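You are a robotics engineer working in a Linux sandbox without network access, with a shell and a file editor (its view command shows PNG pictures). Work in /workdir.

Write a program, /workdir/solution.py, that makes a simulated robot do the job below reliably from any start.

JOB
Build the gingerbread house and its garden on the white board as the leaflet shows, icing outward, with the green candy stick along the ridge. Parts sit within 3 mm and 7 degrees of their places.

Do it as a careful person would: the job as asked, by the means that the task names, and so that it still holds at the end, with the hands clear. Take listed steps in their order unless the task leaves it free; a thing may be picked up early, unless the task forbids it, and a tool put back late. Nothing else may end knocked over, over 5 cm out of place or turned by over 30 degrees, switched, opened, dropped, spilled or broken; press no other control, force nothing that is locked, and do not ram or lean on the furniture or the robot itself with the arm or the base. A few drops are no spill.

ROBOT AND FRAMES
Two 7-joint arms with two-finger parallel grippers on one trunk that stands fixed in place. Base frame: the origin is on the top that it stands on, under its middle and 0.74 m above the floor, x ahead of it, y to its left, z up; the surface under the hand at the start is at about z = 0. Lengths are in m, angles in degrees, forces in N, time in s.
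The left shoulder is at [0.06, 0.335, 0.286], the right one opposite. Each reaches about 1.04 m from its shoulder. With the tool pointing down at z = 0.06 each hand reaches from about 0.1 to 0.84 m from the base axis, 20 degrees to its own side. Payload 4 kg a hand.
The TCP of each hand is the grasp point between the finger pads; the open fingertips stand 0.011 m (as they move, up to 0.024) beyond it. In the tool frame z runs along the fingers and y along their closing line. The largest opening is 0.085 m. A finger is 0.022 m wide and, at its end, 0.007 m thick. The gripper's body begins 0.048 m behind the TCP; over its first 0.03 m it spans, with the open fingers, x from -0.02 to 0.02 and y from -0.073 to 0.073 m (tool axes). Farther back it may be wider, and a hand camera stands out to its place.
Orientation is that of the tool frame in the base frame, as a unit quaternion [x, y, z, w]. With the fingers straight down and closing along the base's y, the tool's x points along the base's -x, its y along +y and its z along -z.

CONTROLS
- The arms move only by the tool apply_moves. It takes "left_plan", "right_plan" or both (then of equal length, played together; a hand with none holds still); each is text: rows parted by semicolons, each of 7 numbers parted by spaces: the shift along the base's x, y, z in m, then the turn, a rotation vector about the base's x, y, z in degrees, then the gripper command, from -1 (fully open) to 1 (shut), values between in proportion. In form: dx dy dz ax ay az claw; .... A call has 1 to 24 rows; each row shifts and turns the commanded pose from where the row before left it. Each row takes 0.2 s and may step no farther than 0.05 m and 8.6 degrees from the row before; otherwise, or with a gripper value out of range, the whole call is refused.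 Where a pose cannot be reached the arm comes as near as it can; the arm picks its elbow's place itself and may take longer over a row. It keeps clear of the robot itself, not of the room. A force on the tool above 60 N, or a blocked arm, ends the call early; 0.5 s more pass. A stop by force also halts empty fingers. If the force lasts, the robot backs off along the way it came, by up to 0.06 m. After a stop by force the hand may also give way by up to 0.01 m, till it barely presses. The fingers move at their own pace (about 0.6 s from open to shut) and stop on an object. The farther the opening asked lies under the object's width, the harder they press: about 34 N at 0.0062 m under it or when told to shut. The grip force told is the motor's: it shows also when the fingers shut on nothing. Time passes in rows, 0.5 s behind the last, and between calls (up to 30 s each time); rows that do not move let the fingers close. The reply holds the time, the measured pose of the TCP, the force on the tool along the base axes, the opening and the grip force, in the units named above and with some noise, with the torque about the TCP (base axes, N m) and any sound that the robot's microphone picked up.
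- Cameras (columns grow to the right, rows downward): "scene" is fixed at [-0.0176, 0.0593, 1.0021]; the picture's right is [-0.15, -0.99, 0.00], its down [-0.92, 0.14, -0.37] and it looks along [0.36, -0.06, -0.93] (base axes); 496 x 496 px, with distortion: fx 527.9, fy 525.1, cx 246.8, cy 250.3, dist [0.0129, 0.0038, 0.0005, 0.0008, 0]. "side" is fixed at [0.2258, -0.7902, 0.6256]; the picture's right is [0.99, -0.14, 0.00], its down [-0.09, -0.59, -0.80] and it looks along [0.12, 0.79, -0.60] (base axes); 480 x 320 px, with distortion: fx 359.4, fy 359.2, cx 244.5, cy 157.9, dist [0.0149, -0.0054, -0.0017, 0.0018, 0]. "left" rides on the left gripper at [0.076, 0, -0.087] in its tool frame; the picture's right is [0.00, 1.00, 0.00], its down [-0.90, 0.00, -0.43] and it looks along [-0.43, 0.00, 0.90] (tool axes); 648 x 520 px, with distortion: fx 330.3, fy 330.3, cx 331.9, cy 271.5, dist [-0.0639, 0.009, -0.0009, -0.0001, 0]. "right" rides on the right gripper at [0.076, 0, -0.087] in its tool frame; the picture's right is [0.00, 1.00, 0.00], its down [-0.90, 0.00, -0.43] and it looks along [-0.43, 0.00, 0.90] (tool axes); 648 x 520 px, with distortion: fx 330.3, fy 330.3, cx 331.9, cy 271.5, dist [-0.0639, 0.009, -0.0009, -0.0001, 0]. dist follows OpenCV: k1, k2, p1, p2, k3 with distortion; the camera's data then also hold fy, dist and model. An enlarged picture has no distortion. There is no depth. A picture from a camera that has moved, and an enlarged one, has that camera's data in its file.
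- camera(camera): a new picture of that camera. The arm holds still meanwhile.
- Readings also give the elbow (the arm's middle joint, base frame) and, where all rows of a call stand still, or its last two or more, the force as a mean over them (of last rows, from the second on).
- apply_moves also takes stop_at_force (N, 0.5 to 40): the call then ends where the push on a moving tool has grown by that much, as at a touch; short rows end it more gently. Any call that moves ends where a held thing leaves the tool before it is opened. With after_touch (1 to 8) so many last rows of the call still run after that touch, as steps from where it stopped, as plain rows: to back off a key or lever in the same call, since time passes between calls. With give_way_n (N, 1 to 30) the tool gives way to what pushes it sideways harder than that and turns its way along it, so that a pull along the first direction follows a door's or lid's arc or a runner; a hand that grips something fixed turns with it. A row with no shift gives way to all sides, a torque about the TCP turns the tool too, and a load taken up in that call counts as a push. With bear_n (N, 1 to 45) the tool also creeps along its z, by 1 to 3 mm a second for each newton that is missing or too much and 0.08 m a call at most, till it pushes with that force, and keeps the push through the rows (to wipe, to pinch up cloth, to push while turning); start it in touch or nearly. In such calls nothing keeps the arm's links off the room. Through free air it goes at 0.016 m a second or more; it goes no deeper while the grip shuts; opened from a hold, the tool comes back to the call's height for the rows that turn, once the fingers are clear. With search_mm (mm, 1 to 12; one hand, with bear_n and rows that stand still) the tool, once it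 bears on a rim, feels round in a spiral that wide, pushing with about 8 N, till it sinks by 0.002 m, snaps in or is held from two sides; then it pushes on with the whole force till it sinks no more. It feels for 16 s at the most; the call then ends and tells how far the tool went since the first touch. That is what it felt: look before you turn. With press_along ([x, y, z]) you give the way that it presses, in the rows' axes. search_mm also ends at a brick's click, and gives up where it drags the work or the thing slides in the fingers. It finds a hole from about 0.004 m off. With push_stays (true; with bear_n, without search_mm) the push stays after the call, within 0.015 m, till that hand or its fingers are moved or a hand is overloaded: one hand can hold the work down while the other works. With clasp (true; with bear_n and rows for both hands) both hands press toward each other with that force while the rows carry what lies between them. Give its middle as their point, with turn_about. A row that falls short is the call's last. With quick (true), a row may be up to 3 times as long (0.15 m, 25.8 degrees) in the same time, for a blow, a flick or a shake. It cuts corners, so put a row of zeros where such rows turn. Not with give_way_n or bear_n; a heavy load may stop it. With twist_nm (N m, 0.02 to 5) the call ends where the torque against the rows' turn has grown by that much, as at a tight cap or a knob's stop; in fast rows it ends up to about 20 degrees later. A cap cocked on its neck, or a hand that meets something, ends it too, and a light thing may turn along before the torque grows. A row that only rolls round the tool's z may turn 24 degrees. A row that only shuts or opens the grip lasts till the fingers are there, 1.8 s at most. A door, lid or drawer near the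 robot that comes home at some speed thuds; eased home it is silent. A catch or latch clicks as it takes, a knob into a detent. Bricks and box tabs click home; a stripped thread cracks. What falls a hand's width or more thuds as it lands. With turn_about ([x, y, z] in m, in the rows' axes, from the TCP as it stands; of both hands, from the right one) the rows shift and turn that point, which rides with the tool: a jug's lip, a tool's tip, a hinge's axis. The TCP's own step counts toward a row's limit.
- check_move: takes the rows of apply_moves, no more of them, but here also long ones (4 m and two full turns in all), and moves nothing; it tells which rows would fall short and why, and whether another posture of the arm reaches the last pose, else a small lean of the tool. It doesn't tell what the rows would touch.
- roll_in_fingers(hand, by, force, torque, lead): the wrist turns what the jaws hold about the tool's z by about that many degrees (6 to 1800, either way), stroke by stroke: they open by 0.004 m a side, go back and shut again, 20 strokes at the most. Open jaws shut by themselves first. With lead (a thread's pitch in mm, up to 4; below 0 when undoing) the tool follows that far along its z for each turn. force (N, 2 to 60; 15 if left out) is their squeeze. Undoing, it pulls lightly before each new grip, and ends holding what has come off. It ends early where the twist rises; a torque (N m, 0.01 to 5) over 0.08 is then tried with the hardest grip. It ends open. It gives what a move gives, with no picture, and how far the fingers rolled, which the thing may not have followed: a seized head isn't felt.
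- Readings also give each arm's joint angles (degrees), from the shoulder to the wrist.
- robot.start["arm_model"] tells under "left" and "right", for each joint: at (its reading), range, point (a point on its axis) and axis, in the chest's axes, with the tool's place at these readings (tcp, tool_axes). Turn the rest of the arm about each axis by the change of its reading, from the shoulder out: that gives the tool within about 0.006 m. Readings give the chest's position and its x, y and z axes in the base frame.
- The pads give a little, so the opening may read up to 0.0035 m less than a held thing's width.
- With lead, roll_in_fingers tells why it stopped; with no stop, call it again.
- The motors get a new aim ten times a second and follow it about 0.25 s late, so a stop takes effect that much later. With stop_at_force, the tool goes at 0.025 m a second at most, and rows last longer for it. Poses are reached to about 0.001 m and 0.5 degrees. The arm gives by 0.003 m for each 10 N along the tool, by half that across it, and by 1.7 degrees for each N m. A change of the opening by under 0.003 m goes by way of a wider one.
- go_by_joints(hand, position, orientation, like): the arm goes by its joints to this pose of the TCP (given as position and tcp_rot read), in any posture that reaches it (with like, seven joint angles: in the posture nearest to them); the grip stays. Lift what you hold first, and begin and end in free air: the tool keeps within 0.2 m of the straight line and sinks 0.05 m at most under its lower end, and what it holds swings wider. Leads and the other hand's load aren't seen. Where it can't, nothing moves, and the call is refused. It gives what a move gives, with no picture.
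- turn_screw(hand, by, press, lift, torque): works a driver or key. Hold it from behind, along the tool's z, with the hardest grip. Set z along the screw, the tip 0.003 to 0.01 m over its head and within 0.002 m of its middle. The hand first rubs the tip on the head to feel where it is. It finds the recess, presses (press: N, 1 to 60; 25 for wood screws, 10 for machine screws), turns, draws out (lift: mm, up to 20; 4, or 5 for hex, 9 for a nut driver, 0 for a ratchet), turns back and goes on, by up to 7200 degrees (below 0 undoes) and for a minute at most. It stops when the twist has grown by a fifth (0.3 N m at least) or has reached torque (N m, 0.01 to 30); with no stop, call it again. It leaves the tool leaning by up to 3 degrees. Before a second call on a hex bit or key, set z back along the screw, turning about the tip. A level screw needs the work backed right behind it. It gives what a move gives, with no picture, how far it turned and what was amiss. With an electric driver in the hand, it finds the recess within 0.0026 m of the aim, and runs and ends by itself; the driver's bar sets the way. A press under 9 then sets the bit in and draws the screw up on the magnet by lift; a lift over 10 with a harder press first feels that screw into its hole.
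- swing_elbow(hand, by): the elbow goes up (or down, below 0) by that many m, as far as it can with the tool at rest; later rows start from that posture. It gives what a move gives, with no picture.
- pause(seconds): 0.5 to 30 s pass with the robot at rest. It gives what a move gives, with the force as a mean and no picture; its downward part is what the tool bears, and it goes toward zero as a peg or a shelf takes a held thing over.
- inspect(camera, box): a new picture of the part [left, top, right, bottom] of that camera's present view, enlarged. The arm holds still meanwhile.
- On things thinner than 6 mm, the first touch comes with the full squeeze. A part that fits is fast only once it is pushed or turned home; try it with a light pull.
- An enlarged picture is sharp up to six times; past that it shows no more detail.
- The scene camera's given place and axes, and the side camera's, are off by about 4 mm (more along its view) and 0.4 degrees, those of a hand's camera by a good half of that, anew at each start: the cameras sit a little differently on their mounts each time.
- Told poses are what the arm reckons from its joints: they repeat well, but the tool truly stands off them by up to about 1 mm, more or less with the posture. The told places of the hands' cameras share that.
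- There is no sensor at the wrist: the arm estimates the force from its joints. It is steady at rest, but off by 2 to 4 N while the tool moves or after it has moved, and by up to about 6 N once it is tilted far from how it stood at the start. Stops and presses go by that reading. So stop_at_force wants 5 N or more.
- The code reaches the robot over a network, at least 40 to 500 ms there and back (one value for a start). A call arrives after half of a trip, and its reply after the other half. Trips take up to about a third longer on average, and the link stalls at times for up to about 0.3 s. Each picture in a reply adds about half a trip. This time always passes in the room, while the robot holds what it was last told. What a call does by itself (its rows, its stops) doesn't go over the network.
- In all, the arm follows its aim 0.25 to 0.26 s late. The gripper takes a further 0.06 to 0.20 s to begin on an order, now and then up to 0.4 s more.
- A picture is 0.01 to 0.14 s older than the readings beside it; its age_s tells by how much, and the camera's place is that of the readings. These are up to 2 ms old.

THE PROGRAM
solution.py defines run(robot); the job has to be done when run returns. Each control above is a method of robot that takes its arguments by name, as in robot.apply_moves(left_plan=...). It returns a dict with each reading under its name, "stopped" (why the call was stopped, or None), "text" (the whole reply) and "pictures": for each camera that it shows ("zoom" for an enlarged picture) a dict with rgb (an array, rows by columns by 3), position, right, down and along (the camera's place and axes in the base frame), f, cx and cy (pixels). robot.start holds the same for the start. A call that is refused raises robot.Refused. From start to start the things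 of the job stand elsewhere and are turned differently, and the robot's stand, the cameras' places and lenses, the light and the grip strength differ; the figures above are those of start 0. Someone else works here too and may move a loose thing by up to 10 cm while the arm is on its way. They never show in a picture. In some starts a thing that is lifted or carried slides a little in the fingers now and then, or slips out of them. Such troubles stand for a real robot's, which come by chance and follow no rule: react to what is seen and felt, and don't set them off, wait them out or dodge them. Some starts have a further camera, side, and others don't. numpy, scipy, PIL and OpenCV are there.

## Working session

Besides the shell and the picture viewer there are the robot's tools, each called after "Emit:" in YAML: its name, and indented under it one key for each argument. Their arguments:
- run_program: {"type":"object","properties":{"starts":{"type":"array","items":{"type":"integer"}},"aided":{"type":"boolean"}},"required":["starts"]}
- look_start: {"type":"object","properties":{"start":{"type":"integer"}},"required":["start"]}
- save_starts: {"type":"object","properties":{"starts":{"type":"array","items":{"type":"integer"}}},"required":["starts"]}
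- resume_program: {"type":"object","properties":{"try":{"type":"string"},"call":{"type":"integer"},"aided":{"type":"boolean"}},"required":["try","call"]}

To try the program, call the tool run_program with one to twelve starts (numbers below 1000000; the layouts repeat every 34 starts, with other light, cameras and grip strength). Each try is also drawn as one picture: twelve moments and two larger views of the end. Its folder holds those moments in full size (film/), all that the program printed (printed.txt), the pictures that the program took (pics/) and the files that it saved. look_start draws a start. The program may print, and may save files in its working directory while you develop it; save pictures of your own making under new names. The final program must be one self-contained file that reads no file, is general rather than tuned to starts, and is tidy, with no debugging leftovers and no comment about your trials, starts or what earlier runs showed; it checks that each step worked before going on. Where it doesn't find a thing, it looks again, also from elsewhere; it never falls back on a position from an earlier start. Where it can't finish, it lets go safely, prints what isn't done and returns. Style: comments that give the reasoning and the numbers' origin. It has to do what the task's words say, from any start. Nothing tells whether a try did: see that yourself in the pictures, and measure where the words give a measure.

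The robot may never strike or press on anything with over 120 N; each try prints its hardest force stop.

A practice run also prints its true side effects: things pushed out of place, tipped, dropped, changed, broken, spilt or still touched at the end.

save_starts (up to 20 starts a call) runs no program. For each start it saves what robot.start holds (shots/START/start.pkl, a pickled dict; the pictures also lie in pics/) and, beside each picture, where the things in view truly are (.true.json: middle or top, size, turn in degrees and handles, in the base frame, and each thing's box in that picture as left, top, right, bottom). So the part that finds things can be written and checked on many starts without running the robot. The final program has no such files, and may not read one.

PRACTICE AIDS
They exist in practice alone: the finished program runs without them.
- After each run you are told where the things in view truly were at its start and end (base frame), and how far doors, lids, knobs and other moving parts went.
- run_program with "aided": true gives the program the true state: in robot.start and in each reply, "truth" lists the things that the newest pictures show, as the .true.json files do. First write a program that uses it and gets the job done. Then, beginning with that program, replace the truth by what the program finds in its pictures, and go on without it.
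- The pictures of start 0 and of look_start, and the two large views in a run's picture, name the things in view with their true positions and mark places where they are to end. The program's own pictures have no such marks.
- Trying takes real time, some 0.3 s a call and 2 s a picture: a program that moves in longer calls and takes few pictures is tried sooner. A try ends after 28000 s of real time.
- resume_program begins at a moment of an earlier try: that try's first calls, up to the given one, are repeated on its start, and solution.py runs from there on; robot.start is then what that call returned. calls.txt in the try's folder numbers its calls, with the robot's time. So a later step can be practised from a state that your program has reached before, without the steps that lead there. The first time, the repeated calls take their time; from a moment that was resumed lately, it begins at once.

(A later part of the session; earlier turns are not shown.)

```bash
cd /workdir; cat src/h_plan.py
```

```text
# ---------------------------------------------------------------- planning

HAND_CAMERA = shift(75.7, 0, -86.7) @ turn(z=90) @ turn(x=-25.5)  # its told place in the tool frame
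HANDS_APART = 12
BACK = 60  # the fingers come in, and leave, straight along their own axis over this distance


class Arm:
    """What is known of one arm: its model, its last readings and what it holds."""

    def __init__(self, name, start):
        chest = pose(np.array(start["chest axes"]).T, 1000 * np.array(start["chest position"]))
        self.name, self.chain, self.load = name, Chain(start["arm_model"][name], chest), None
        self.mount_error, self.bias, self.pictures = np.eye(4), np.zeros(3), 0
        self.claw, self.held_width = -1.0, 0.0
        self.read(start)
        x, y, z = self.chain.shoulder
        self.column = [span((x, y, 0), (x, y, z), 50), span((x, y, z), (x, y, z), 68)]
        # Parked, the hand hangs on the far side of its shoulder, above everything on the table.
        out = flat(x, y, 100 * np.sign(y)) @ shift(280, 0, 450)
        postures, _ = self.chain.postures(np.array([out @ turn(z=a) @ DOWN for a in range(0, 360, 10)]), (0,))
        self.parked = postures[np.abs(postures[:, [0, 2, 4, 6]]).sum(1).argmin()]

    def read(self, reply):
        def value(key):
            return np.array(reply[f"{self.name}_{key}"], float)
        self.T = pose(Rotation.from_quat(value("tcp_rot")).as_matrix(), 1000 * value("position") + self.bias)
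        self.q, self.width, self.force = value("joint angles"), 1000 * float(value("gripper_width")), value("ft_force")
        self.grip = float(value("grasp_force"))

    def follow(self, camera):
        """The told TCP and the told camera can disagree by 2 mm. All is measured by the camera, so that counts."""
        tool, self.pictures = camera @ inv(HAND_CAMERA), self.pictures + 1
        self.bias += (tool - self.T)[:3, 3] / min(self.pictures, 4)
        self.T = tool

    def body(self, q, width, load=None):
        """The solids of the gripper, its load and the two long links, and their poses in each posture."""
        T, points, axes = self.chain.forward(q)
        hand = gripper_boxes(width) + (load.boxes(load.local) if load else [])
        links = [span((0, -20, -self.chain.upper + 170), (0, 20, 0), 60), span((0, -12, 0), (0, 12, self.chain.fore), 55)]
        solids = Solids(hand + links)
        elbows = np.tile(np.eye(4), (len(T), 2, 1, 1))
        along = unit(np.diff(points[:, [1, 3, 5]], axis=1))
        hinge = np.broadcast_to(axes[:, 3:4], along.shape)
        elbows[..., :3, :] = np.stack([np.cross(hinge, along), hinge, along, np.broadcast_to(points[:, 3:4], along.shape)], 3)
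        return solids, np.concatenate([T[:, None] @ solids.T[:-2], elbows @ solids.T[-2:]], 1)

    def boxes(self, q, margin=20):
        """The arm as the other one has to see it; the robot itself keeps some 20 mm between the two."""
        solids, frames = self.body(q, self.width, self.load)
        return list(zip(frames[0], solids.half, solids.radius + margin))

    def spheres(self):
        """Balls along the arm, to tell where it hides the table from a camera."""
        points = self.chain.forward(self.q)[1][0]
        joints = [points[1] * (1, 1, 0), points[1], points[3], points[5], apply(self.T, vec(0, 0, -40))]
        return [(centre, 62) for a, b in zip(joints, joints[1:]) for centre in np.linspace(a, b, 14)]

    def gaps(self, q, fixed, width, load=None):
        solids, frames = self.body(q, width, load)
        return solids.gaps(frames, fixed)

    def easiest(self, tools, count):
        """Up to count postures for each of the tool poses, with the number of the pose that each reaches."""
        q, index = self.chain.postures(tools)
        order = np.lexsort((self.strain(q), index))
        order = order[np.arange(len(order)) - np.searchsorted(index[order], index[order]) < count]
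        q, fine = self.chain.refine(q[order], tools[index[order]])
        fine &= self.chain.slack(q) > 5
        return q[fine], index[order][fine]

    def strain(self, q):
        """A cost for postures near a joint's limit, with the wrist straight or behind the post, or the elbow low."""
        _, points, _ = self.chain.forward(q)
        hinge = unit(np.cross(points[:, 3] - points[:, 1], points[:, 5] - points[:, 1]))
        twisted = (np.abs(q[:, [0, 2, 4]]).max(1) - 110).clip(0) / 30 + (60 - points[:, 5, 0]).clip(0) / 100
        return ((20 - self.chain.slack(q)).clip(0) ** 2 / 100 + (25 - np.abs(q[:, 5])).clip(0) / 12
                + hinge[:, 2] ** 2 + twisted)


def travel(a, b):
    """A cost for going from posture a to posture b."""
    return (np.abs(a - b) * (1, 1, 1, 1, 1, 1, 0.5)).max(-1) / 250


class Stop:
    """One arm at one pose T of a part, with its postures before and after. There it takes the part,
    leaves it at a seat (in the pose place on the seat's base), or offers it to the other arm."""

    def __init__(self, task, arm, grasp, T, cost, before, after, seat=None, place=None):
        self.task, self.arm, self.grasp, self.T, self.seat, self.place = task, arm, grasp, T, seat, place
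        self.cost, self.before, self.after = cost, before, after


def joined(picks, plans):
    """Puts each pick before the best of the plans that begin with the same arm and grasp.

    A plan is a cost and a list of stops. The result is sorted, the cheapest first.
    """
    groups, found = {}, []
    for cost, stops in plans:
        groups.setdefault((stops[0].arm, stops[0].grasp), []).append((cost, stops[0].before, stops))
    groups = {key: [np.array(column) for column in list(zip(*group))[:2]] + [group] for key, group in groups.items()}
    for pick in picks:
        if (pick.arm, pick.grasp) in groups:
            costs, befores, group = groups[pick.arm, pick.grasp]
            costs = costs + travel(pick.after, befores) + pick.cost + pick.grasp.cost + travel(pick.arm.q, pick.before)
            found.append((costs.min(), [pick] + group[costs.argmin()][2]))
    return sorted(found, key=lambda plan: plan[0])


class Room:
    """The two arms, the things on the table and the parts of the kit."""

    def __init__(self, start):
        self.arms = [Arm(name, start) for name in HANDS]
        self.things, self.parts = {}, []
        # What the hands' cameras see of the robot behind the things.
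        self.backdrop = Shape().tube([(-15, 0), (-110, 680)], 25, "room")
        for arm in self.arms:
            self.backdrop.tube([(0, 0), (0, 330)], 48, "room", shift(*arm.chain.shoulder[:2]))
        self.backdrop.finish()
        # Until the things on the table are found, they could be anywhere; the leaflet is the highest.
        self.unknown = [span((-200, -900, 0), (1100, 900, 270))]
        self.setbacks = []  # tool poses at which an arm has failed; they are liked less from then on

    def other(self, arm):
        return self.arms[arm is self.arms[0]]

    def on(self, base):
        return [part for part in self.parts if part.base is base]

    def known(self):
        return list(self.things.values()) + [part for part in self.parts if not part.lost]

    def furniture(self, *without):
        things = [t for t in self.known() if t not in without and t.base not in self.arms]
        robot = POST + self.arms[0].column + self.arms[1].column
        return [TABLE] + robot + self.unknown + [box for thing in things for box in thing.boxes()]

    def frame(self, seat):
        return self.things[seat.base].T if seat.base else np.eye(4)

    def way_out(self, seat):
        """The straight step that frees a part from this seat, or from wherever it lies."""
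        return -(seat.depth + HOVER) * self.frame(seat)[:3, :3] @ seat.way if seat else vec(0, 0, HOVER + 5)

    def stops(self, task, part, poses, choices, seat):
        """All ways to take a part from these poses, or to leave it there, with one of these grasps."""
        fixed, found = Solids(self.furniture(part)), []
        outs = [shift(*d) for d in np.linspace(0, self.way_out(seat), 4)]
        backs = [shift(z=-d) for d in (0, 6, 15, 30, BACK)]
        pairs = list(itertools.product(choices, poses))
        tools = np.array([T @ grasp.T for grasp, T in pairs])
        gaps = np.empty(len(pairs))
        for width in {grasp.width for grasp in choices}:
            these = np.flatnonzero([grasp.width == width for grasp, _ in pairs])
            opening = pairs[these[0]][0].opening(task == "take")
            # The open fingers end where the shut ones will, and come back as they shut.
            sweeps = ((width, outs @ tools[these, None]), (opening, tools[these, None] @ backs))
            each = [(Solids(gripper_boxes(w)), T.reshape(-1, 1, 4, 4)) for w, T in sweeps]
            gaps[these] = np.hstack([s.gaps(T @ s.T, fixed, 6.0).reshape(len(these), -1) for s, T in each]).min(1)
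        free = np.flatnonzero(gaps > 0.5)
        for arm in self.arms if len(free) else ():
            q, index = arm.easiest(tools[free], 3)
            index = free[index]
            (out, fine_out), (back, fine_back) = (arm.chain.refine(q, T, 5) for T in
                                                  (outs[-1] @ tools[index], tools[index] @ backs[-1]))
            ends = (back, q, out)
            costs = np.max([arm.strain(e) for e in ends], 0) + (4 - gaps[index]).clip(0) ** 2 / 8
            fine = fine_out & fine_back & (np.min([arm.chain.slack(e) for e in ends], 0) > 5) & (costs < 5)
            # The gripper was tried above; here it is the links' turn, and the other arm's.
            others = Solids(self.other(arm).boxes(self.other(arm).parked))
            for e in ends:
                if fine.any():
                    solids, frames = arm.body(e[fine], 20)
                    links = Solids(list(zip(solids.T, solids.half, solids.radius))[-2:])
                    fine[fine] = np.minimum(links.gaps(frames[:, -2:], fixed), solids.gaps(frames, others)) > 0
            for T in (T for who, T in self.setbacks if who is arm):
                costs += 2 * (np.abs((tools[index] - T)[:, :3] * (100, 100, 100, 1)).max((1, 2)) < 15)
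            before, after = (back, out) if task == "take" else (out, back)
            found += [Stop(task, arm, *pairs[index[k]], costs[k], before[k], after[k], seat) for k in np.flatnonzero(fine)]
        return found

    def picks(self, part, T, choices, seat):
        poses = [T]
        if part.kind in ROUND:
            poses = spun(T, 12) if abs(T[2, 2]) > 0.7 else [level(T) @ turn(z=roll) for roll in (0, 20, -20)]
        return self.stops("take", part, poses, choices, seat)

    def placings(self, part, seat, poses, choices):
        """Plans that consist of leaving the held part at the seat."""
        over = self.frame(seat) @ shift(*-seat.drop * seat.way)
        stops = self.stops("leave", part, [over @ T for T in poses], choices, seat)
        for stop in stops:
            stop.place = inv(over) @ stop.T
        return [(stop.cost, [stop]) for stop in stops]

    def free_spots(self, part):
        """A spot of the table before each arm that is well clear of everything."""
        spots = np.array([shift(x, y, 0) for x, y, _ in grid(range(150, 520, 40), range(-520, 521, 40), [0])])
        room = Solids([span((0, 0, 0), (0, 0, 100))]).gaps(spots @ shift(z=50), Solids(self.furniture(part)[1:]), 150.0)
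        return [spots[np.argmax(room - np.linalg.norm(spots[:, :2, 3] - (300, y), axis=1) / 4)] for y in (200, -200)]

    def spare_seats(self, part):
        """Where a part can wait to be taken anew: in a free opening or, if it is candy, on the table."""
        seats = openings_for(part.kind)
        for spot in self.free_spots(part) if part.kind in LYING else ():
            poses = [T @ lying for T in spun(spot, 8) for lying in LYING[part.kind]]
            seats.append(Seat("the table", part.kind, poses, 0, drop=2, base=None))
        own = Solids(part.boxes(np.eye(4)))
        for seat in seats:
            others = Solids(self.furniture(part, self.things.get(seat.base))[1:])
            seat.poses = [T for T in seat.poses if own.gaps(self.frame(seat) @ T @ own.T, others)[0] > 8]
        return [seat for seat in seats if seat.poses]

    def regrasps(self, part, plans, choices):
        """Plans that leave the held part at a spare seat, from where one of the given plans takes it on."""
        found, needed = [], list({stops[0].grasp: None for _, stops in plans})
        for seat in self.spare_seats(part) if plans else ():
            for T in seat.poses[:1] if part.kind in ROUND and seat.base else seat.poses:
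                for rest, stops in joined(self.picks(part, self.frame(seat) @ T, needed, seat), plans)[:1]:
                    poses = seat.poses if part.kind in ROUND and seat.base else [T]
                    rest += 3 if seat.base == "board" else 1
                    found += [(cost + rest, first + stops) for cost, first in self.placings(part, seat, poses, choices)]
        return found

    def handovers(self, part, giver, grasp, plans):
        """Plans in which the other hand takes the part out of this one, in free air before the robot."""
        taker, found = self.other(giver), []
        plans = [plan for plan in plans if plan[1][0].arm is taker]
        best = {}
        for cost, stops in plans:
            best[stops[0].grasp] = min(best.get(stops[0].grasp, np.inf), cost + stops[0].grasp.cost)
        giving = Solids([(grasp.T @ T, half, radius) for T, half, radius in gripper_boxes(grasp.opening(False))])
        fixed = Solids(self.furniture(part))
        for second in sorted(best, key=best.get):
            taking = Solids(gripper_boxes(second.opening(True)))
            ways = np.array([second.T @ shift(z=-d) for d in (0, 20, BACK)])
            if taking.gaps(ways[:, None] @ taking.T, giving).min() < HANDS_APART:
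                continue
            # Each wrist is on its own arm's side; the pair can still turn about the line between the two.
            across = unit(second.T[:3, 2] - grasp.T[:3, 2]) * np.sign(giver.chain.shoulder[1])
            ahead = unit(np.cross(across, vec(0.3, 0.5, 0.8)))
            pair = inv(pose(np.c_[ahead, across, np.cross(ahead, across)], part.shape.middle))
            poses = np.array([flat(x, 0, yaw, 320) @ turn(y=pitch) @ pair
                              for x, yaw, pitch in grid((300, 400), (0, 30, -30), range(0, 360, 30))])
            (gives, i), (takes, j) = giver.easiest(poses @ grasp.T, 1), taker.easiest(poses @ second.T, 1)
            both, i, j = np.intersect1d(i, j, return_indices=True)
            gives, takes, poses = gives[i], takes[j], poses[both]
            backs, fine = taker.chain.refine(takes, poses @ ways[-1], 5)
            costs = giver.strain(gives) + np.maximum(taker.strain(takes), taker.strain(backs)) + 1
            for k in np.argsort(costs)[:6]:
                solids, frames = giver.body(gives[k], grasp.width)
                obstacles = Solids(self.furniture(part) + list(zip(frames[0], solids.half, solids.radius)))
                if (fine[k] and solids.gaps(frames, fixed)[0] > 25
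                        and taker.gaps(np.array([takes[k], backs[k]]), obstacles, second.width).min() > HANDS_APART):
                    offer = Stop("offer", giver, grasp, poses[k], 0, gives[k], gives[k])
                    take = Stop("take", taker, second, poses[k], costs[k], backs[k], takes[k])
                    found += [(cost, [offer] + stops) for cost, stops in joined([take], plans)]
                    break
            if len(found) == 3:
                break
        return found

    def plans(self, part, seat):
        """Ever longer plans that bring the part to the seat, as lists with the cheapest first."""
        choices = GRASPS[part.kind]
        if part.base in self.arms:
            arm, held = part.base, Grasp(inv(part.local), part.base.held_width, 0)
            starts, first = [Stop("hold", arm, held, part.T, 0, arm.q, arm.q)], [held]
        else:
            starts = self.picks(part, part.T, choices, part.seat)
            first = list({stop.grasp: None for stop in starts})
        if not starts:
            return
        yield joined(starts, self.placings(part, seat, seat.poses, first))
        ends = self.placings(part, seat, seat.poses, choices)
        yield joined(starts, self.regrasps(part, ends, first))
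        ends += self.regrasps(part, ends, choices)
        best = {(s.arm, s.grasp): None for s in sorted(starts, key=lambda s: s.cost + s.grasp.cost)}
        yield joined(starts, [plan for arm, grasp in list(best)[:6] for plan in self.handovers(part, arm, grasp, ends)])
        yield joined(starts, self.regrasps(part, ends, first))

    def passable(self, part, stops):
        """Whether there are free ways from each stop to the next."""
        postures, offer = {arm: arm.q for arm in self.arms}, None
        for stop in stops:
            arm, other = stop.arm, self.other(stop.arm)
            boxes = self.furniture(part) + other.boxes(offer.after if offer else other.parked)
            try:
                if stop.task == "take":
                    self.route(arm, postures[arm], stop.before, stop.grasp.opening(True), None, boxes + part.boxes(stop.T))
                elif stop.task != "hold":
                    self.route(arm, postures[arm], stop.before, stop.grasp.width, Thing(part.kind, inv(stop.grasp.T)), boxes)
            except Failed:
                return False
            postures, offer = {arm: stop.after, other: other.parked}, stop if stop.task == "offer" else None
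        return True

    def choose(self, parts, seat):
        """The best plan for filling the seat with one of these parts: its cost, the part and the stops.

        A longer plan is only looked for while the shorter ones are awkward.
        """
        options, searches = [], [(part, self.plans(part, seat)) for part in parts]
        for limit in (4, 7, 10, np.inf):
            options += [(cost, part, stops) for part, search in searches for cost, stops in next(search, [])[:5]]
            options.sort(key=lambda option: option[0])
            while options and options[0][0] < limit:
                if self.passable(*options[0][1:]):
                    return options[0]
                options.pop(0)
        raise NoWay("no arm can take it to its place")

    def order(self, seats):
        """The seats of one step, each with the parts to choose from.

        Of two like parts, the first one can be in the way of the second, so all four ways are tried.
        """
        pairs = [(seat, [part for part in self.parts if part.kind == seat.kind]) for seat in seats]
        if len(pairs[0][1]) != 2 or any(part.done or part.lost for part in pairs[0][1]) or len(seats) < 2:
            return pairs
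        options = []
        for two_seats, parts in itertools.product(*(itertools.permutations(two) for two in (seats[:2], pairs[0][1]))):
            before = parts[0].local, parts[0].base
            try:
                cost = self.choose(parts[:1], two_seats[0])[0]
                parts[0].local, parts[0].base = two_seats[0].poses[0], self.things["board"]
                options.append((cost + self.choose(parts[1:], two_seats[1])[0], two_seats, parts))
            except Failed:
                pass
            parts[0].local, parts[0].base = before
        if options:
            _, two_seats, parts = min(options, key=lambda option: option[0])
            pairs[:2] = (two_seats[0], parts[:1]), (two_seats[1], parts)
        return pairs

    def route(self, arm, start, goal, width, load, boxes):
        """Postures to pass, in straight lines of the joints, on a way from start to goal between the boxes."""
        fixed, ends = Solids(boxes), np.array([start, goal])
        tools = arm.chain.forward(ends)[0]
        end_gaps = arm.gaps(ends, fixed, width, load)

        def free(a, b):
            q = np.linspace(a, b, int(np.abs(a - b).max() / 1.5) + 3)
            # 20 mm of room on the way; less close to an end that has less itself.
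            distances = np.linalg.norm(arm.chain.forward(q)[0][:, None, :3, 3] - tools[:, :3, 3], axis=2)
            needed = np.minimum((end_gaps - 1 + 0.1 * distances).min(1), 20)
            return (arm.gaps(q, fixed, width, load) >= needed).all()

        lifts = [shift(z=z) @ shift(*(-back * T[:3, 2])) @ T for T in tools
                 for z, back in ((50, 0), (110, 0), (180, 0), (0, 60), (80, 60))]
        q, good = arm.chain.refine(np.repeat(ends, 5, 0), np.array(lifts), 8)
        nodes, random = np.vstack([ends, q[good & (arm.chain.slack(q) > 3)]]), np.random.default_rng(0)
        blocked, passed = set(), set()
        for spread in (0, 20, 40, 60, 90):
            if spread:
                more = ends[0] + random.random((60, 1)) * (ends[1] - ends[0]) + random.normal(0, spread, (60, 7)) * 0.6
                more = more[(arm.chain.slack(more) > 5) & (arm.chain.forward(more)[0][:, 2, 3] < 550)]
                nodes = np.vstack([nodes, more[arm.gaps(more, fixed, width, load) > 20]]) if len(more) else nodes
            lengths = np.abs(nodes[:, None] - nodes).max(2) + np.linalg.norm(nodes[:, None] - nodes, axis=2) + 10
            for edge in blocked:
                lengths[edge] = lengths[edge[::-1]] = 0
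            for _ in range(150):
                before = dijkstra(lengths, indices=1, return_predecessors=True)[1]
                if before[0] < 0:
                    break
                path = [0]
                while path[-1] != 1:
                    path.append(before[path[-1]])
                for edge in zip(path, path[1:]):
                    if edge not in passed and not free(*nodes[list(edge)]):
                        blocked.add(edge)
                        lengths[edge] = lengths[edge[::-1]] = 0
                        break
                    passed.add(edge)
                else:
                    return nodes[path]
        raise NoWay(f"no free way for the {arm.name} arm")

    def viewpoints(self, arm, points, distance, tilts, liking=None, without=()):
        """Postures from which the hand's camera sees the points past its fingers, with their costs, the best first.

        liking rates the directions of sight from 0 to 1.
        """
        target, other = points.mean(0), self.other(arm)
        back = shift(*-(HAND_CAMERA[:3, 3] + distance * unit(vec(-0.25, 0, 1))))
        tools = np.array([flat(*target[:2], yaw, target[2]) @ turn(y=tilt) @ DOWN @ back
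                          for yaw in range(0, 360, 20) for tilt in tilts])
        eyes, posture = (tools @ HAND_CAMERA)[:, :3, 3], other.q if other.load else other.parked
        # The lines of sight end a little short, so that a thing doesn't hide its own points.
        starts, ends = np.repeat(eyes, len(points), 0), np.tile(points, (len(eyes), 1))
        solids = Solids(self.furniture(*without) + other.boxes(posture, 0))
        hidden = solids.crossed(starts, ends + (300 if self.unknown else 12) * unit(starts - ends))
        merits = (1 - hidden.reshape(len(eyes), -1).mean(1)) * (liking(unit(target - eyes)) if liking else 1)
        q, index = arm.easiest(tools, 2)
        if not len(q):
            return []
        fine = arm.gaps(q, Solids(self.furniture() + other.boxes(posture)), 60, arm.load) > 25
        costs = arm.strain(q) + travel(arm.q, q) + 6 * (1 - merits[index])
        return [(costs[k], q[k]) for k in np.argsort(costs) if fine[k]]

    def showings(self, arm, camera):
        """Postures in which a fixed camera sees the arm's load and the back of one finger, the best first."""
        eye, tools, other = camera.T[:3, 3], [], self.other(arm)
        for point in grid((250, 350, 450), range(-200, 301, 100), (330, 420)):
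            x, y, z = unit(eye - point)
            yaw, rise = np.degrees((np.arctan2(y, x), np.arcsin(z)))
            tools += [flat(*point[:2], yaw + swing - 90, point[2]) @ turn(x=rise - 28) @ turn(y=lean) @ DOWN @ turn(z=flip)
                      for swing, lean, flip in grid((0, 25, -25), (0, 25, -25), (0, 180))]
        points = np.vstack([apply(arm.load.local, arm.load.shape.corners[::9]), (0, 0, finger_tip(arm.width))])
        tools = np.array([T for T in tools if camera.inside(camera.project(apply(T, points)), 20).all()])
        q, index = arm.easiest(tools, 1)
        fine = arm.gaps(q, Solids(self.furniture() + other.boxes(other.parked)), arm.width, arm.load) > 25
        q, index = q[fine], index[fine]
        solids, frames = arm.body(q, arm.width)
        costs = arm.strain(q) + travel(arm.q, q)
        for k, T in enumerate(tools[index]):
            body = Solids([box for box in zip(frames[k], solids.half, solids.radius) if box[2] > 1])
            costs[k] += 8 * body.crossed(np.tile(eye, (len(points), 1)), apply(T, points)).mean()
        return q[np.argsort(costs)]


def level(T):
    """The same lying round part, rolled about its axis so that its x points upward."""
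    y = unit(np.cross(T[:3, 2], (0, 0, 1)))
    return pose(np.c_[np.cross(y, T[:3, 2]), y, T[:3, 2]], T[:3, 3])
```

```bash
cd /workdir; cat src/d_vision.py src/e_room.py src/f_search.py
```

```text
# ---------------------------------------------------------------- pictures, and fitting shapes to them

class View:
    """A picture without distortion, and the pose of the camera that took it."""

    def __init__(self, picture, source):
        """source is a fixed camera's name, or an arm; then tool and width tell how its gripper stood."""
        self.source, self.arm = source, None if isinstance(source, str) else source
        self.tool = self.width = None
        self.f, self.centre = picture["f"], vec(picture["cx"], picture["cy"])
        rgb = np.ascontiguousarray(picture["rgb"])
        if picture.get("dist") is not None:
            ideal = np.array([(self.f, 0, picture["cx"]), (0, self.f, picture["cy"]), (0, 0, 1)])
            real = ideal.copy()
            real[1, 1] = picture.get("fy", self.f)
            rgb = cv2.undistort(rgb, real, np.array(picture["dist"], float), None, ideal)
        self.rgb = rgb.astype(np.float32)
        self.size = vec(*rgb.shape[1::-1])
        axes = np.array([picture["right"], picture["down"], picture["along"]]).T
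        self.T = pose(Rotation.from_matrix(axes).as_matrix(), 1000 * np.array(picture["position"]))

    def pixels(self, seen):
        """Pixels of points that are given in the camera's frame."""
        return self.centre + self.f * seen[..., :2] / np.maximum(seen[..., 2:], 1e-3)

    def project(self, points):
        return self.pixels(apply(inv(self.T), points))

    def inside(self, pixels, margin=0):
        return ((pixels >= margin) & (pixels <= self.size - 1 - margin)).all(-1)

    def rays(self, pixels):
        pixels = np.asarray(pixels, float)
        return np.concatenate([(pixels - self.centre) / self.f, np.ones_like(pixels[..., :1])], -1) @ self.T[:3, :3].T

    def on_level(self, pixels, z):
        rays = self.rays(pixels)
        return self.T[:3, 3] + rays * (z - self.T[2, 3]) / np.minimum(rays[..., 2:], -1e-3)

    def colours(self, pixels):
        maps = np.asarray(pixels, np.float32)
        return cv2.remap(self.rgb, maps[..., 0], maps[..., 1], cv2.INTER_LINEAR, borderMode=cv2.BORDER_REPLICATE)


def clipped(loop, near=15.0):
    """The part of a loop that lies before the camera."""
    if loop[:, 2].min() >= near:
        return loop
    kept = []
    for a, b in zip(loop, np.roll(loop, -1, 0)):
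        if a[2] >= near:
            kept.append(a)
        if (a[2] >= near) != (b[2] >= near):
            kept.append(a + (b - a) * (near - a[2]) / (b[2] - a[2]))
    return np.array(kept).reshape(-1, 3)


def render(view, bodies):
    """For each pixel: one over the depth, the number of the body (-1: the table) and its material.

    bodies are pairs of a shape and its pose in the camera's frame.
    """
    width, height = view.size.astype(int)
    nearness = np.zeros((height, width), np.float32)
    which, material = np.full((height, width), -1, np.int16), np.zeros((height, width), np.int8)
    us = ((np.arange(width) - view.centre[0]) / view.f).astype(np.float32)
    vs = ((np.arange(height) - view.centre[1]) / view.f).astype(np.float32)
    for number, (shape, T) in enumerate(bodies):
        normals = shape.normals @ T[:3, :3].T
        offsets = shape.offsets + normals @ T[:3, 3]
        for i in np.flatnonzero(offsets < -1e-3):
            loops = [np.clip(view.pixels(c), -2e4, 2e4) for c in (clipped(apply(T, p)) for p in shape.faces[i][0])
                     if len(c)]
            if not loops:
                continue
            x0, y0 = np.maximum(np.floor(loops[0].min(0)), 0).astype(int)
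            x1, y1 = np.minimum(np.ceil(loops[0].max(0)) + 1, view.size).astype(int)
            if x1 <= x0 or y1 <= y0:
                continue
            mask = np.zeros((y1 - y0, x1 - x0), np.uint8)
            cv2.fillPoly(mask, [np.round((p - (x0, y0)) * 16).astype(np.int32) for p in loops], 1, shift=4)
            a, b, c = normals[i] / offsets[i]
            depths = np.maximum(apply(T, shape.faces[i][0][0])[:, 2], 15)
            near = np.clip(a * us[x0:x1] + b * vs[y0:y1, None] + c, 1 / depths.max(), 1 / depths.min())
            area = np.s_[y0:y1, x0:x1]
            front = (mask > 0) & (near > nearness[area])
            nearness[area][front], which[area][front], material[area][front] = near[front], number, shape.materials[i]
    return nearness, which, material


# Differences of log colour don't depend on exposure or colour cast. Brightness counts least, since
# shadows change it as much as materials do.
FEATURES = vec((1, -1, 0), (0, 0.6, -0.6), (0.12, 0.17, 0.06))
SIGNATURES = np.log(np.array([(3 * colours)[:3] for colours in COLOURS.values()]) + 8.0) @ FEATURES.T


class Edges:
    """Points on the visible edges of some bodies, and the colour steps found near each in a picture."""

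    def __init__(self, view, bodies, tracked, reach):
        self.view = view
        nearness, which, material = render(view, bodies)
        parts = [(np.full(len(p[0]), k), *p) for k in tracked for p in [self.outline(view, *bodies[k])]]
        body, points, ways, marks = (np.concatenate(column) for column in zip(*parts))
        poses = np.array([T for _, T in bodies])[body]
        seen = np.einsum("nij,nj->ni", poses[:, :3, :3], points) + poses[:, :3, 3]
        pixels = view.pixels(seen)
        along = unit(view.pixels(seen + 0.1 * np.einsum("nij,nj->ni", poses[:, :3, :3], ways)) - pixels)
        normals = np.c_[-along[:, 1], along[:, 0]]
        keep = view.inside(pixels, 5) & (seen[:, 2] > 20)
        body, points, marks, seen, pixels, normals = (a[keep] for a in (body, points, marks, seen, pixels, normals))

        # What the drawing shows on the two sides tells whether an edge is visible, and how it should look.
        sides = [tuple(np.round(pixels + s * normals).astype(int).T[::-1]) for s in (-2.5, 2.5)]
        slack = 3 + 8 * seen[:, 2] / view.f
        hidden = [(nearness[s] > 1 / np.maximum(seen[:, 2] - np.where(which[s] == body, 3 * slack, slack), 1))
                  for s in sides]
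        own = [which[s] == body for s in sides]
        ground = view.on_level(pixels, 0)
        beyond = (np.abs(ground - (300, 0, 0)) > (430, 700, 1)).any(1)  # past the table's edges, any colour may show
        before, after = (np.where(beyond & (which[s] < 0), MATERIALS.index("room"), material[s]) for s in sides)
        keep = ~hidden[0] & ~hidden[1] & np.where(marks, own[0] & own[1], own[0] | own[1])
        self.body, self.points, self.normals = body[keep], points[keep], normals[keep]
        self.pixels, self.scale = pixels[keep], seen[keep, 2] / view.f
        # An opening is darker than what surrounds it, in the same hue.
        contrast = (SIGNATURES[after][:, None] - SIGNATURES[before][:, :, None]).reshape(-1, 9, 3)
        self.contrast = np.where(marks[:, None, None], (0, 0, 0.25), contrast)[keep]
        self.distinct = (np.linalg.norm(self.contrast, axis=2).max(1) > 0.05) & (marks | (before != after))[keep]
        self.search(reach)

    @staticmethod
    def outline(view, shape, T):
        """Points every 5 pixels on creases, silhouettes and marks, with the edges' directions."""
        eye = inv(T)[:3, 3]
        facing = (shape.normals @ eye > shape.offsets)[shape.edge_faces]
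        edges = shape.edges[(facing[:, 0] != facing[:, 1]) | (facing[:, 0] & shape.sharp)]
        count = len(edges)
        edges = np.concatenate([edges] + [np.stack([m, np.roll(m, -1, 0)], 1) for m in shape.marks])
        ends = np.clip(view.pixels(apply(T, edges)), -2000, 2600)
        lengths = np.linalg.norm(ends[:, 1] - ends[:, 0], axis=1)
        counts = np.where(lengths > 1.5, np.ceil(lengths / 5), 0).astype(int)
        edge = np.repeat(np.arange(len(edges)), counts)
        part = (np.arange(len(edge)) - np.repeat(np.cumsum(counts) - counts, counts) + 0.5) / counts[edge]
        ways = edges[edge, 1] - edges[edge, 0]
        return edges[edge, 0] + part[:, None] * ways, unit(ways), edge >= count

    def search(self, reach):
        """The peaks of the expected colour step along each normal: their offsets (pixels) and merits."""
        self.offsets = self.merits = np.zeros((len(self.pixels), 1))
        if not len(self.pixels):
            return
        span = int(np.clip(reach / np.median(self.scale), 3, 70)) + 4
        steps = np.arange(-span, span + 1.0)
        line = self.pixels[:, None] + steps[:, None] * self.normals[:, None]
        along = np.c_[self.normals[:, 1], -self.normals[:, 0]][:, None]
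        profile = sum(self.view.colours(line + s * along) for s in (-1.2, 0, 1.2)) / 3
        slope = gaussian_filter1d(profile, 1.0, 1, order=1) / (gaussian_filter1d(profile, 3.0, 1) + 8) @ FEATURES.T
        answer = np.where(self.distinct[:, None], (slope @ unit(self.contrast).transpose(0, 2, 1)).max(2),
                          np.abs(slope[..., 2]))
        a, b, c = answer[:, :-2], answer[:, 1:-1], answer[:, 2:]
        peak = (b > a) & (b >= c) & (b > 0.006)
        self.offsets = steps[1:-1] + np.where(peak, 0.5 * (c - a) / np.maximum(2 * b - a - c, 1e-9), 0)
        self.merits = np.where(peak, b ** 2 / (b ** 2 + 0.02 ** 2) * np.sqrt(np.abs(b) / b.max(1, keepdims=True)
                                                                             .clip(1e-6)), 0)

    def shifts(self, bodies):
        """How far (pixels) each point lies along its normal when the bodies have these poses."""
        poses = np.array([T for _, T in bodies])[self.body]
        seen = np.einsum("nij,nj->ni", poses[:, :3, :3], self.points) + poses[:, :3, 3]
        return ((self.view.pixels(seen) - self.pixels) * self.normals).sum(1)

    def match(self, shifts, width):
        """The likeliest peak for each point: its distance (mm) and its weight (0 to 1)."""
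        misses = (self.offsets - shifts[:, None]) * self.scale[:, None]
        weights = self.merits * np.exp(-0.5 * (misses / np.hypot(width, 0.8 * self.scale)[:, None]) ** 2)
        best = np.arange(len(shifts)), weights.argmax(1)
        return misses[best], weights[best]

    def votes(self, shifts, width):
        """Much the same weights, summed up for many sets of shifts (mm) at once."""
        places = np.arange(-60, 61) * width / 2
        misses = self.offsets * self.scale[:, None]
        table = np.zeros((len(misses), len(places)))
        point, peak = np.nonzero(self.merits)
        np.maximum.at(table, point, self.merits[point, peak, None]
                      * np.exp(-0.5 * ((misses[point, peak, None] - places) / width) ** 2))
        table *= (self.scale * np.where(self.distinct, 1, 0.3))[:, None]
        return table[np.arange(len(table)), np.clip(np.round(2 * shifts / width).astype(int) + 60, 0, 120)].sum(1)


class Fit:
    """Finds the numbers x for which drawn edges lie on the edges in the pictures.

    scene(x, k) gives the bodies in the frame of view k's camera; the first `tracked` of them are fitted,
    the others only hide things or lie behind them. sigma is how far each number is expected to be from 0.
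    Each of the widths (mm) is one round, from coarse to fine. A round wider than 5 mm begins with a random
    search, so that it isn't caught by a wrong edge on the way.
    """

    def __init__(self, views, scene, tracked, sigma, widths):
        sigma = np.array(sigma, float)
        self.x = np.zeros(len(sigma))
        for width in widths:
            self.edges = [Edges(v, scene(self.x, k), range(tracked), 2.5 * width) for k, v in enumerate(views)]

            def shifts(x):
                return [e.shifts(scene(x, k)) for k, e in enumerate(self.edges)]

            def in_mm(values):
                return np.concatenate([v * e.scale for v, e in zip(values, self.edges)])

            here = in_mm(shifts(self.x))
            J = np.array([(in_mm(shifts(self.x + 0.05 * d)) - here) / 0.05 for d in np.eye(len(sigma))]).T
            if width > 5:
                self.x, width = self.x + self.scatter(J, sigma), 2
            # Neighbouring points err together: 10 mm of edge count as one measurement of 0.25 mm.
            trust = np.concatenate([np.where(e.distinct, 1, 0.5) * 5 * e.scale / 10 / (0.25 ** 2 + (0.3 * e.scale) ** 2)
                                    for e in self.edges])
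            for narrow in np.linspace(1, 0.5, 6):
                matches = [e.match(s, width * narrow) for e, s in zip(self.edges, shifts(self.x))]
                misses, weights = (np.concatenate(column) for column in zip(*matches))
                W = J.T * (weights * trust)
                self.information = W @ J + np.diag(sigma ** -2.0)
                self.x = self.x + np.linalg.solve(self.information, W @ misses - self.x / sigma ** 2)
        self.matches = [e.match(s, 0.5) for e, s in zip(self.edges, shifts(self.x))]

    def scatter(self, J, sigma):
        """The step with the most votes; each round of tries is drawn round the best ones of the round before."""
        random, best = np.random.default_rng(0), np.zeros((1, len(sigma)))
        ends = np.cumsum([len(e.scale) for e in self.edges])[:-1]
        for spread, width in ((1.2, 2.0), (0.4, 1.5), (0.15, 1.0), (0.07, 1.0)):
            noise = random.normal(size=(1500, len(sigma))) * random.random((1500, 1)) ** 0.3
            tries = np.vstack([best, best[random.integers(len(best), size=1500)] + spread * sigma * noise])
            votes = sum(e.votes(s, width) for e, s in zip(self.edges, np.split(tries @ J.T, ends, 1)))
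            best = tries[np.argsort(-votes * np.exp(-0.01 * ((tries / sigma) ** 2).sum(1)))[:25]]
        return best[0]

    def support(self, body=None):
        """The share of a body's distinct edges that the pictures confirm, and their length (mm)."""
        found = length = 0.0
        for edges, (_, weights) in zip(self.edges, self.matches):
            lengths = 5 * edges.scale * edges.distinct * (body is None or edges.body == body)
            found, length = found + lengths @ (weights > 0.12), length + lengths.sum()
        return found / max(length, 1e-6), length
# ---------------------------------------------------------------- the room, and keeping clear of it

class Solids:
    """Boxes, each given as pose, half sizes and a radius by which it is grown on all sides."""

    def __init__(self, boxes):
        self.T, self.half, self.radius = (np.array(column, float) for column in zip(*boxes))

    def gaps(self, frames, fixed, cap=30.0):
        """The least distance to the fixed solids, for each set of poses that these solids may take."""
        frames = frames.reshape(-1, 4, 4)
        own = np.arange(len(frames)) % len(self.T)
        bounds = (np.linalg.norm(self.half, axis=1) + self.radius)[own] + cap
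        # Only pairs count in which the ball around one box comes near the other box.
        centres = np.linalg.inv(fixed.T)[:, :3].astype(np.float32) @ frames[:, :, 3].T.astype(np.float32)
        outside = np.maximum(np.abs(centres) - fixed.half[..., None].astype(np.float32), 0)
        j, i = np.nonzero(np.sqrt((outside * outside).sum(1)) < fixed.radius[:, None] + bounds)
        R, t = fixed.T[j, :3, :3].transpose(0, 2, 1) @ frames[i, :3, :3], centres[j, :, i]
        a, b = fixed.half[j], self.half[own[i]]

        # Two boxes are at least as far apart as their shadows on any axis. The best axis is a face's
        # normal, the cross of two edges, or the line between the nearest corners.
        near = t
        for _ in range(3):
            inner = np.clip(((np.clip(near, -a, a) - t)[:, None] @ R)[:, 0], -b, b)
            near = t + (R @ inner[..., None])[..., 0]
        mine, theirs = R.transpose(0, 2, 1), np.broadcast_to(np.eye(3), R.shape)
        crosses = np.cross(theirs[:, :, None], mine[:, None]).reshape(-1, 9, 3)
        axes = unit(np.concatenate([theirs, mine, crosses, (near - np.clip(near, -a, a))[:, None]], 1) + 1e-9)
        between = np.abs(axes @ t[..., None]) - np.abs(axes) @ a[..., None] - np.abs(axes @ R) @ b[..., None]
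        least = np.full(len(frames) // len(self.T), cap)
        np.minimum.at(least, i // len(self.T), between.max((1, 2)) - fixed.radius[j] - self.radius[own[i]])
        return least

    def crossed(self, starts, ends):
        """Whether each of these straight lines passes through one of the solids."""
        a, b = (np.einsum("nji,nmj->nmi", self.T[:, :3, :3], p - self.T[:, None, :3, 3]) for p in (starts, ends))
        half = (self.half + self.radius[:, None])[:, None]
        parts = (np.stack([-half, half]) - a) / (b - a + 1e-9)
        return (parts.min(0).max(2).clip(0) < parts.max(0).min(2).clip(None, 1)).any(0)


def span(low, high, radius=0.0, T=np.eye(4)):
    return T @ shift(*np.add(low, high) / 2), np.subtract(high, low) / 2, radius


def gripper_boxes(width):
    """The gripper in its tool frame, as measured in pictures; the margins grow towards the wrist."""
    inner, tip = width / 2, finger_tip(width)
    boxes = [span((-20, -38, -80), (20, 38, -47), 2),        # palm
             span((-20, -25, -125), (20, 25, -100), 22),     # body
             span((-60, -20, -122), (-30, 20, -78), 4),      # plug
             span((57, -22, -120), (99, 22, -75), 5),        # camera
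             span((-20, -25, -165), (60, 25, -140), 25),     # wrist flange
             span((0, 0, -310), (0, 0, -170), 56)]           # wrist
    for side in (np.eye(4), turn(z=180)):
        boxes += [span((-11, inner, tip - 37.5), (11, inner + 7, tip - 3), 0, side),
                  span((-8.5, inner, tip - 3), (8.5, inner + 7, tip), 0, side),
                  span((-7.5, inner + 6.5, tip - 45), (7.5, inner + 13, tip - 6.5), 0.3, side),
                  span((-7.5, inner + 6.5, tip - 56), (7.5, inner + 31, tip - 39), 1, side),
                  span((-7.5, 30, -90), (7.5, 66, np.interp(width, (0, 85), (-55, -78))), 2, side)]
        for frame, length, half in finger_links(width):
            boxes.append(span((-half, -6, -6), (half, 6, length + 6), 1, side @ frame))
    return boxes


def gripper_shape(width):
    """A gripper as the other hand's camera sees it; it only hides things."""
    shape = Shape()
    for T, half, radius in gripper_boxes(width):
        shape.block(-half - radius, half + radius, "dark", T)
    return shape.finish()


class Thing:
    """A shape whose pose is given on its base: a rack, the board, a hand, or none for the table."""

    def __init__(self, kind, local, base=None, seat=None):
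        self.kind, self.shape, self.local, self.base = kind, SHAPES[kind], local, base
        self.seat, self.done, self.lost = seat, False, False
        self.slid = False  # it has moved in the fingers, and has to be measured anew

    @property
    def T(self):
        return self.local if self.base is None else self.base.T @ self.local

    def put(self, T, base=None):
        self.local, self.base = T if base is None else inv(base.T) @ T, base

    def lose(self):
        """Its pose now only tells where it was last."""
        self.put(self.T)
        self.seat, self.done, self.lost, self.slid = None, False, True, False

    def boxes(self, T=None):
        # Only the scene camera measures the leaflet, so it gets a wide margin.
        T = self.T if T is None else T
        return [(T @ frame, half, 12 * (self.kind == "leaflet")) for frame, half in self.shape.boxes]


TABLE = span((-2000, -2000, -100), (2000, 2000, 0))
# The camera post between the arms: its foot, its bracket, and its pole that leans back by 8 degrees.
POST = [span((-20, -20, 0), (20, 20, 15), 40), span((-70, -27, 0), (73, 27, 105), 3),
        span((0, 0, 110), (0, 0, 750), 28, shift(-15) @ turn(y=-8))]
# ---------------------------------------------------------------- finding things without knowing where they are

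class Search:
    """Sorts a picture's pixels by colour, and tries poses of a thing against that."""

    def __init__(self, view, hiding):
        """hiding: spheres (centre, radius) that stand for the robot; nothing is known of what they cover."""
        self.view = view
        logs = np.log(cv2.GaussianBlur(view.rgb, (0, 0), 0.7) + 8)
        # Warm or cool light shifts red against blue, but leaves the table greener than their mean.
        cloth = (logs @ (-0.5, 1, -0.5) > 0.08) & (logs[..., 0] - logs[..., 1] < 0.1)
        # Colours count relative to the table, which takes exposure and colour cast out.
        logs -= np.median(logs[cloth], 0) if cloth.sum() > 500 else np.log(vec(*COLOURS["table"][0]) + 8)
        red, yellow, light = logs[..., 0] - logs[..., 1], logs[..., 1] - logs[..., 2], logs.mean(2)
        classes = {"table": (red < 0.08) & (np.abs(yellow) < 0.12) & (view.rgb.max(2) <= 250),
                   "white": ((red > 0.07) | (view.rgb.max(2) > 250)) & (red < 0.3) & (yellow < 0.03) & (light > 0.2),
                   "brown": (red > 0.27) & (yellow > 0.06) & (yellow < 0.6),
                   "ginger": (red > 0.46) & (yellow > 0.06) & (yellow < 0.6),
                   "yellow": (red < 0.5) & (red > 0.12) & (yellow > 0.6)}
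        # Print, icing and slots leave gaps in a thing's colour; close those of up to 20 mm.
        gap = cv2.getStructuringElement(cv2.MORPH_ELLIPSE, (int(10 * view.f / view.T[2, 3]) * 2 + 1,) * 2)
        for name in ("white", "brown", "ginger"):
            closed = cv2.morphologyEx(classes[name].astype(np.uint8), cv2.MORPH_CLOSE, gap) > 0
            classes[name] = closed & ~classes["table"]
        classes["white or brown"] = classes["white"] | classes["brown"]
        known = np.ones(light.shape, np.uint8)
        known[[0, -1]] = known[:, [0, -1]] = 0
        for centre, radius in hiding:
            seen = apply(inv(view.T), centre)
            if seen[2] > radius:
                cv2.circle(known, view.pixels(seen).astype(int), int(view.f * radius / seen[2]), 0, -1)
        self.maps = {name: (2 * mask.astype(np.float32) - 1) * known for name, mask in classes.items()}

    def cover(self, things):
        """These things are found, so no other can be where they show."""
        shown = render(self.view, [(t.shape, inv(self.view.T) @ t.T) for t in things])[1] >= 0
        for values in self.maps.values():
            values[shown] = -1

    def at(self, name, points):
        """1 where the points have this colour, -1 where they have another, 0 where they aren't seen."""
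        pixels = np.clip(np.round(self.view.project(points)), 0, self.view.size - 1).astype(int)
        return self.maps[name][pixels[..., 1], pixels[..., 0]]

    def scores(self, probes, places):
        """How well each place (x, y, yaw) fits the probes: sets of points with a colour and a weight."""
        c, s = np.cos(np.radians(places[:, 2:])), np.sin(np.radians(places[:, 2:]))
        total = 0
        for (x, y, z), name, weight in ((points.T, name, weight) for points, name, weight in probes):
            points = np.stack([places[:, :1] + c * x - s * y, places[:, 1:2] + s * x + c * y, z + 0 * c], -1)
            # Points outside the thing can only count against it; else a half hidden thing slides into view.
            total = total + weight * self.at(name, points).clip(-(weight > 0), 1).mean(1)
        return total

    def best(self, probes, pitch, count, allowed=None):
        """The best few places on the table, each well apart from the better ones or turned from them."""
        points, name, _ = probes[0]
        spots = grid(np.arange(-200, 1100, pitch), np.arange(-900, 900, pitch), [0])
        spots = spots[self.at(name, spots + (0, 0, points[:, 2].mean())) >= 0]
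        places = (spots[:, None] + grid([0], [0], np.arange(0, 360, 10))).reshape(-1, 3)
        places = places if allowed is None else places[allowed(places)]
        if not len(places):
            return []
        scores = np.concatenate([self.scores(probes, p) for p in np.array_split(places, len(places) // 3000 + 1)])
        found = []
        while len(found) < count and len(places):
            place = places[scores.argmax()]
            far = ((np.linalg.norm(places[:, :2] - place[:2], axis=1) > 3 * pitch)
                   | (np.cos(np.radians(places[:, 2] - place[2])) < 0.7))
            places, scores = places[far], scores[far]
            for size in (0.4, 0.15):
                tries = place + size * grid(*[range(-2, 3)] * 3) * (pitch, pitch, 10)
                values = self.scores(probes, tries)
                place = tries[values >= values.max() - 0.01].mean(0)
            found.append((values.max(), place))
        return found

    def blobs(self, name):
        """Middles and areas (pixels) of the patches of a colour, the largest first."""
        _, _, stats, middles = cv2.connectedComponentsWithStats((self.maps[name] > 0).astype(np.uint8))
        return sorted(zip(middles[1:], stats[1:, cv2.CC_STAT_AREA]), key=lambda blob: -blob[1])


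def grid(*values):
    return np.array(list(itertools.product(*values)), float)


def rectangle_probes(half_x, half_y, T, table_z):
    """Points all over a rectangle, and points just outside it at table_z."""
    inner = grid(np.linspace(5 - half_x, half_x - 5, 7), np.linspace(5 - half_y, half_y - 5, 7), [0])
    ring = grid(np.linspace(-1, 1, 9), np.linspace(-1, 1, 9), [0])
    ring = ring[np.abs(ring).max(1) == 1] * (half_x + 12, half_y + 12, 0) + (0, 0, table_z)
    return apply(T, inner), apply(T, ring)


def probes_for(thing, parts):
    """What a thing looks like to the search, with the parts that stand on it."""
    if thing.kind == "leaflet":
        inner, ring = rectangle_probes(210, 148.5, turn(x=60) @ shift(y=148.5), 0)
        return [(inner, "white", 1.0), (ring, "white", -0.7)]
    top = shift(z=REST_HEIGHT[thing.kind])
    inner, ring = rectangle_probes(*thing.shape.corners.max(0)[:2], top, -10)
    colour = "brown" if thing.kind != "board" else "white or brown" if parts else "white"
    probes = [(inner, colour, 1.0), (ring, colour, -0.7)]
    plates = [apply(top @ p.local, p.shape.middle + 0.8 * (p.shape.corners[::7] - p.shape.middle))
              for p in parts if p.kind in ("wall", "door gable", "window gable", "roof", "door", "fence")]
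    return probes + [(np.concatenate(plates), "ginger", 0.6)] if plates else probes
```

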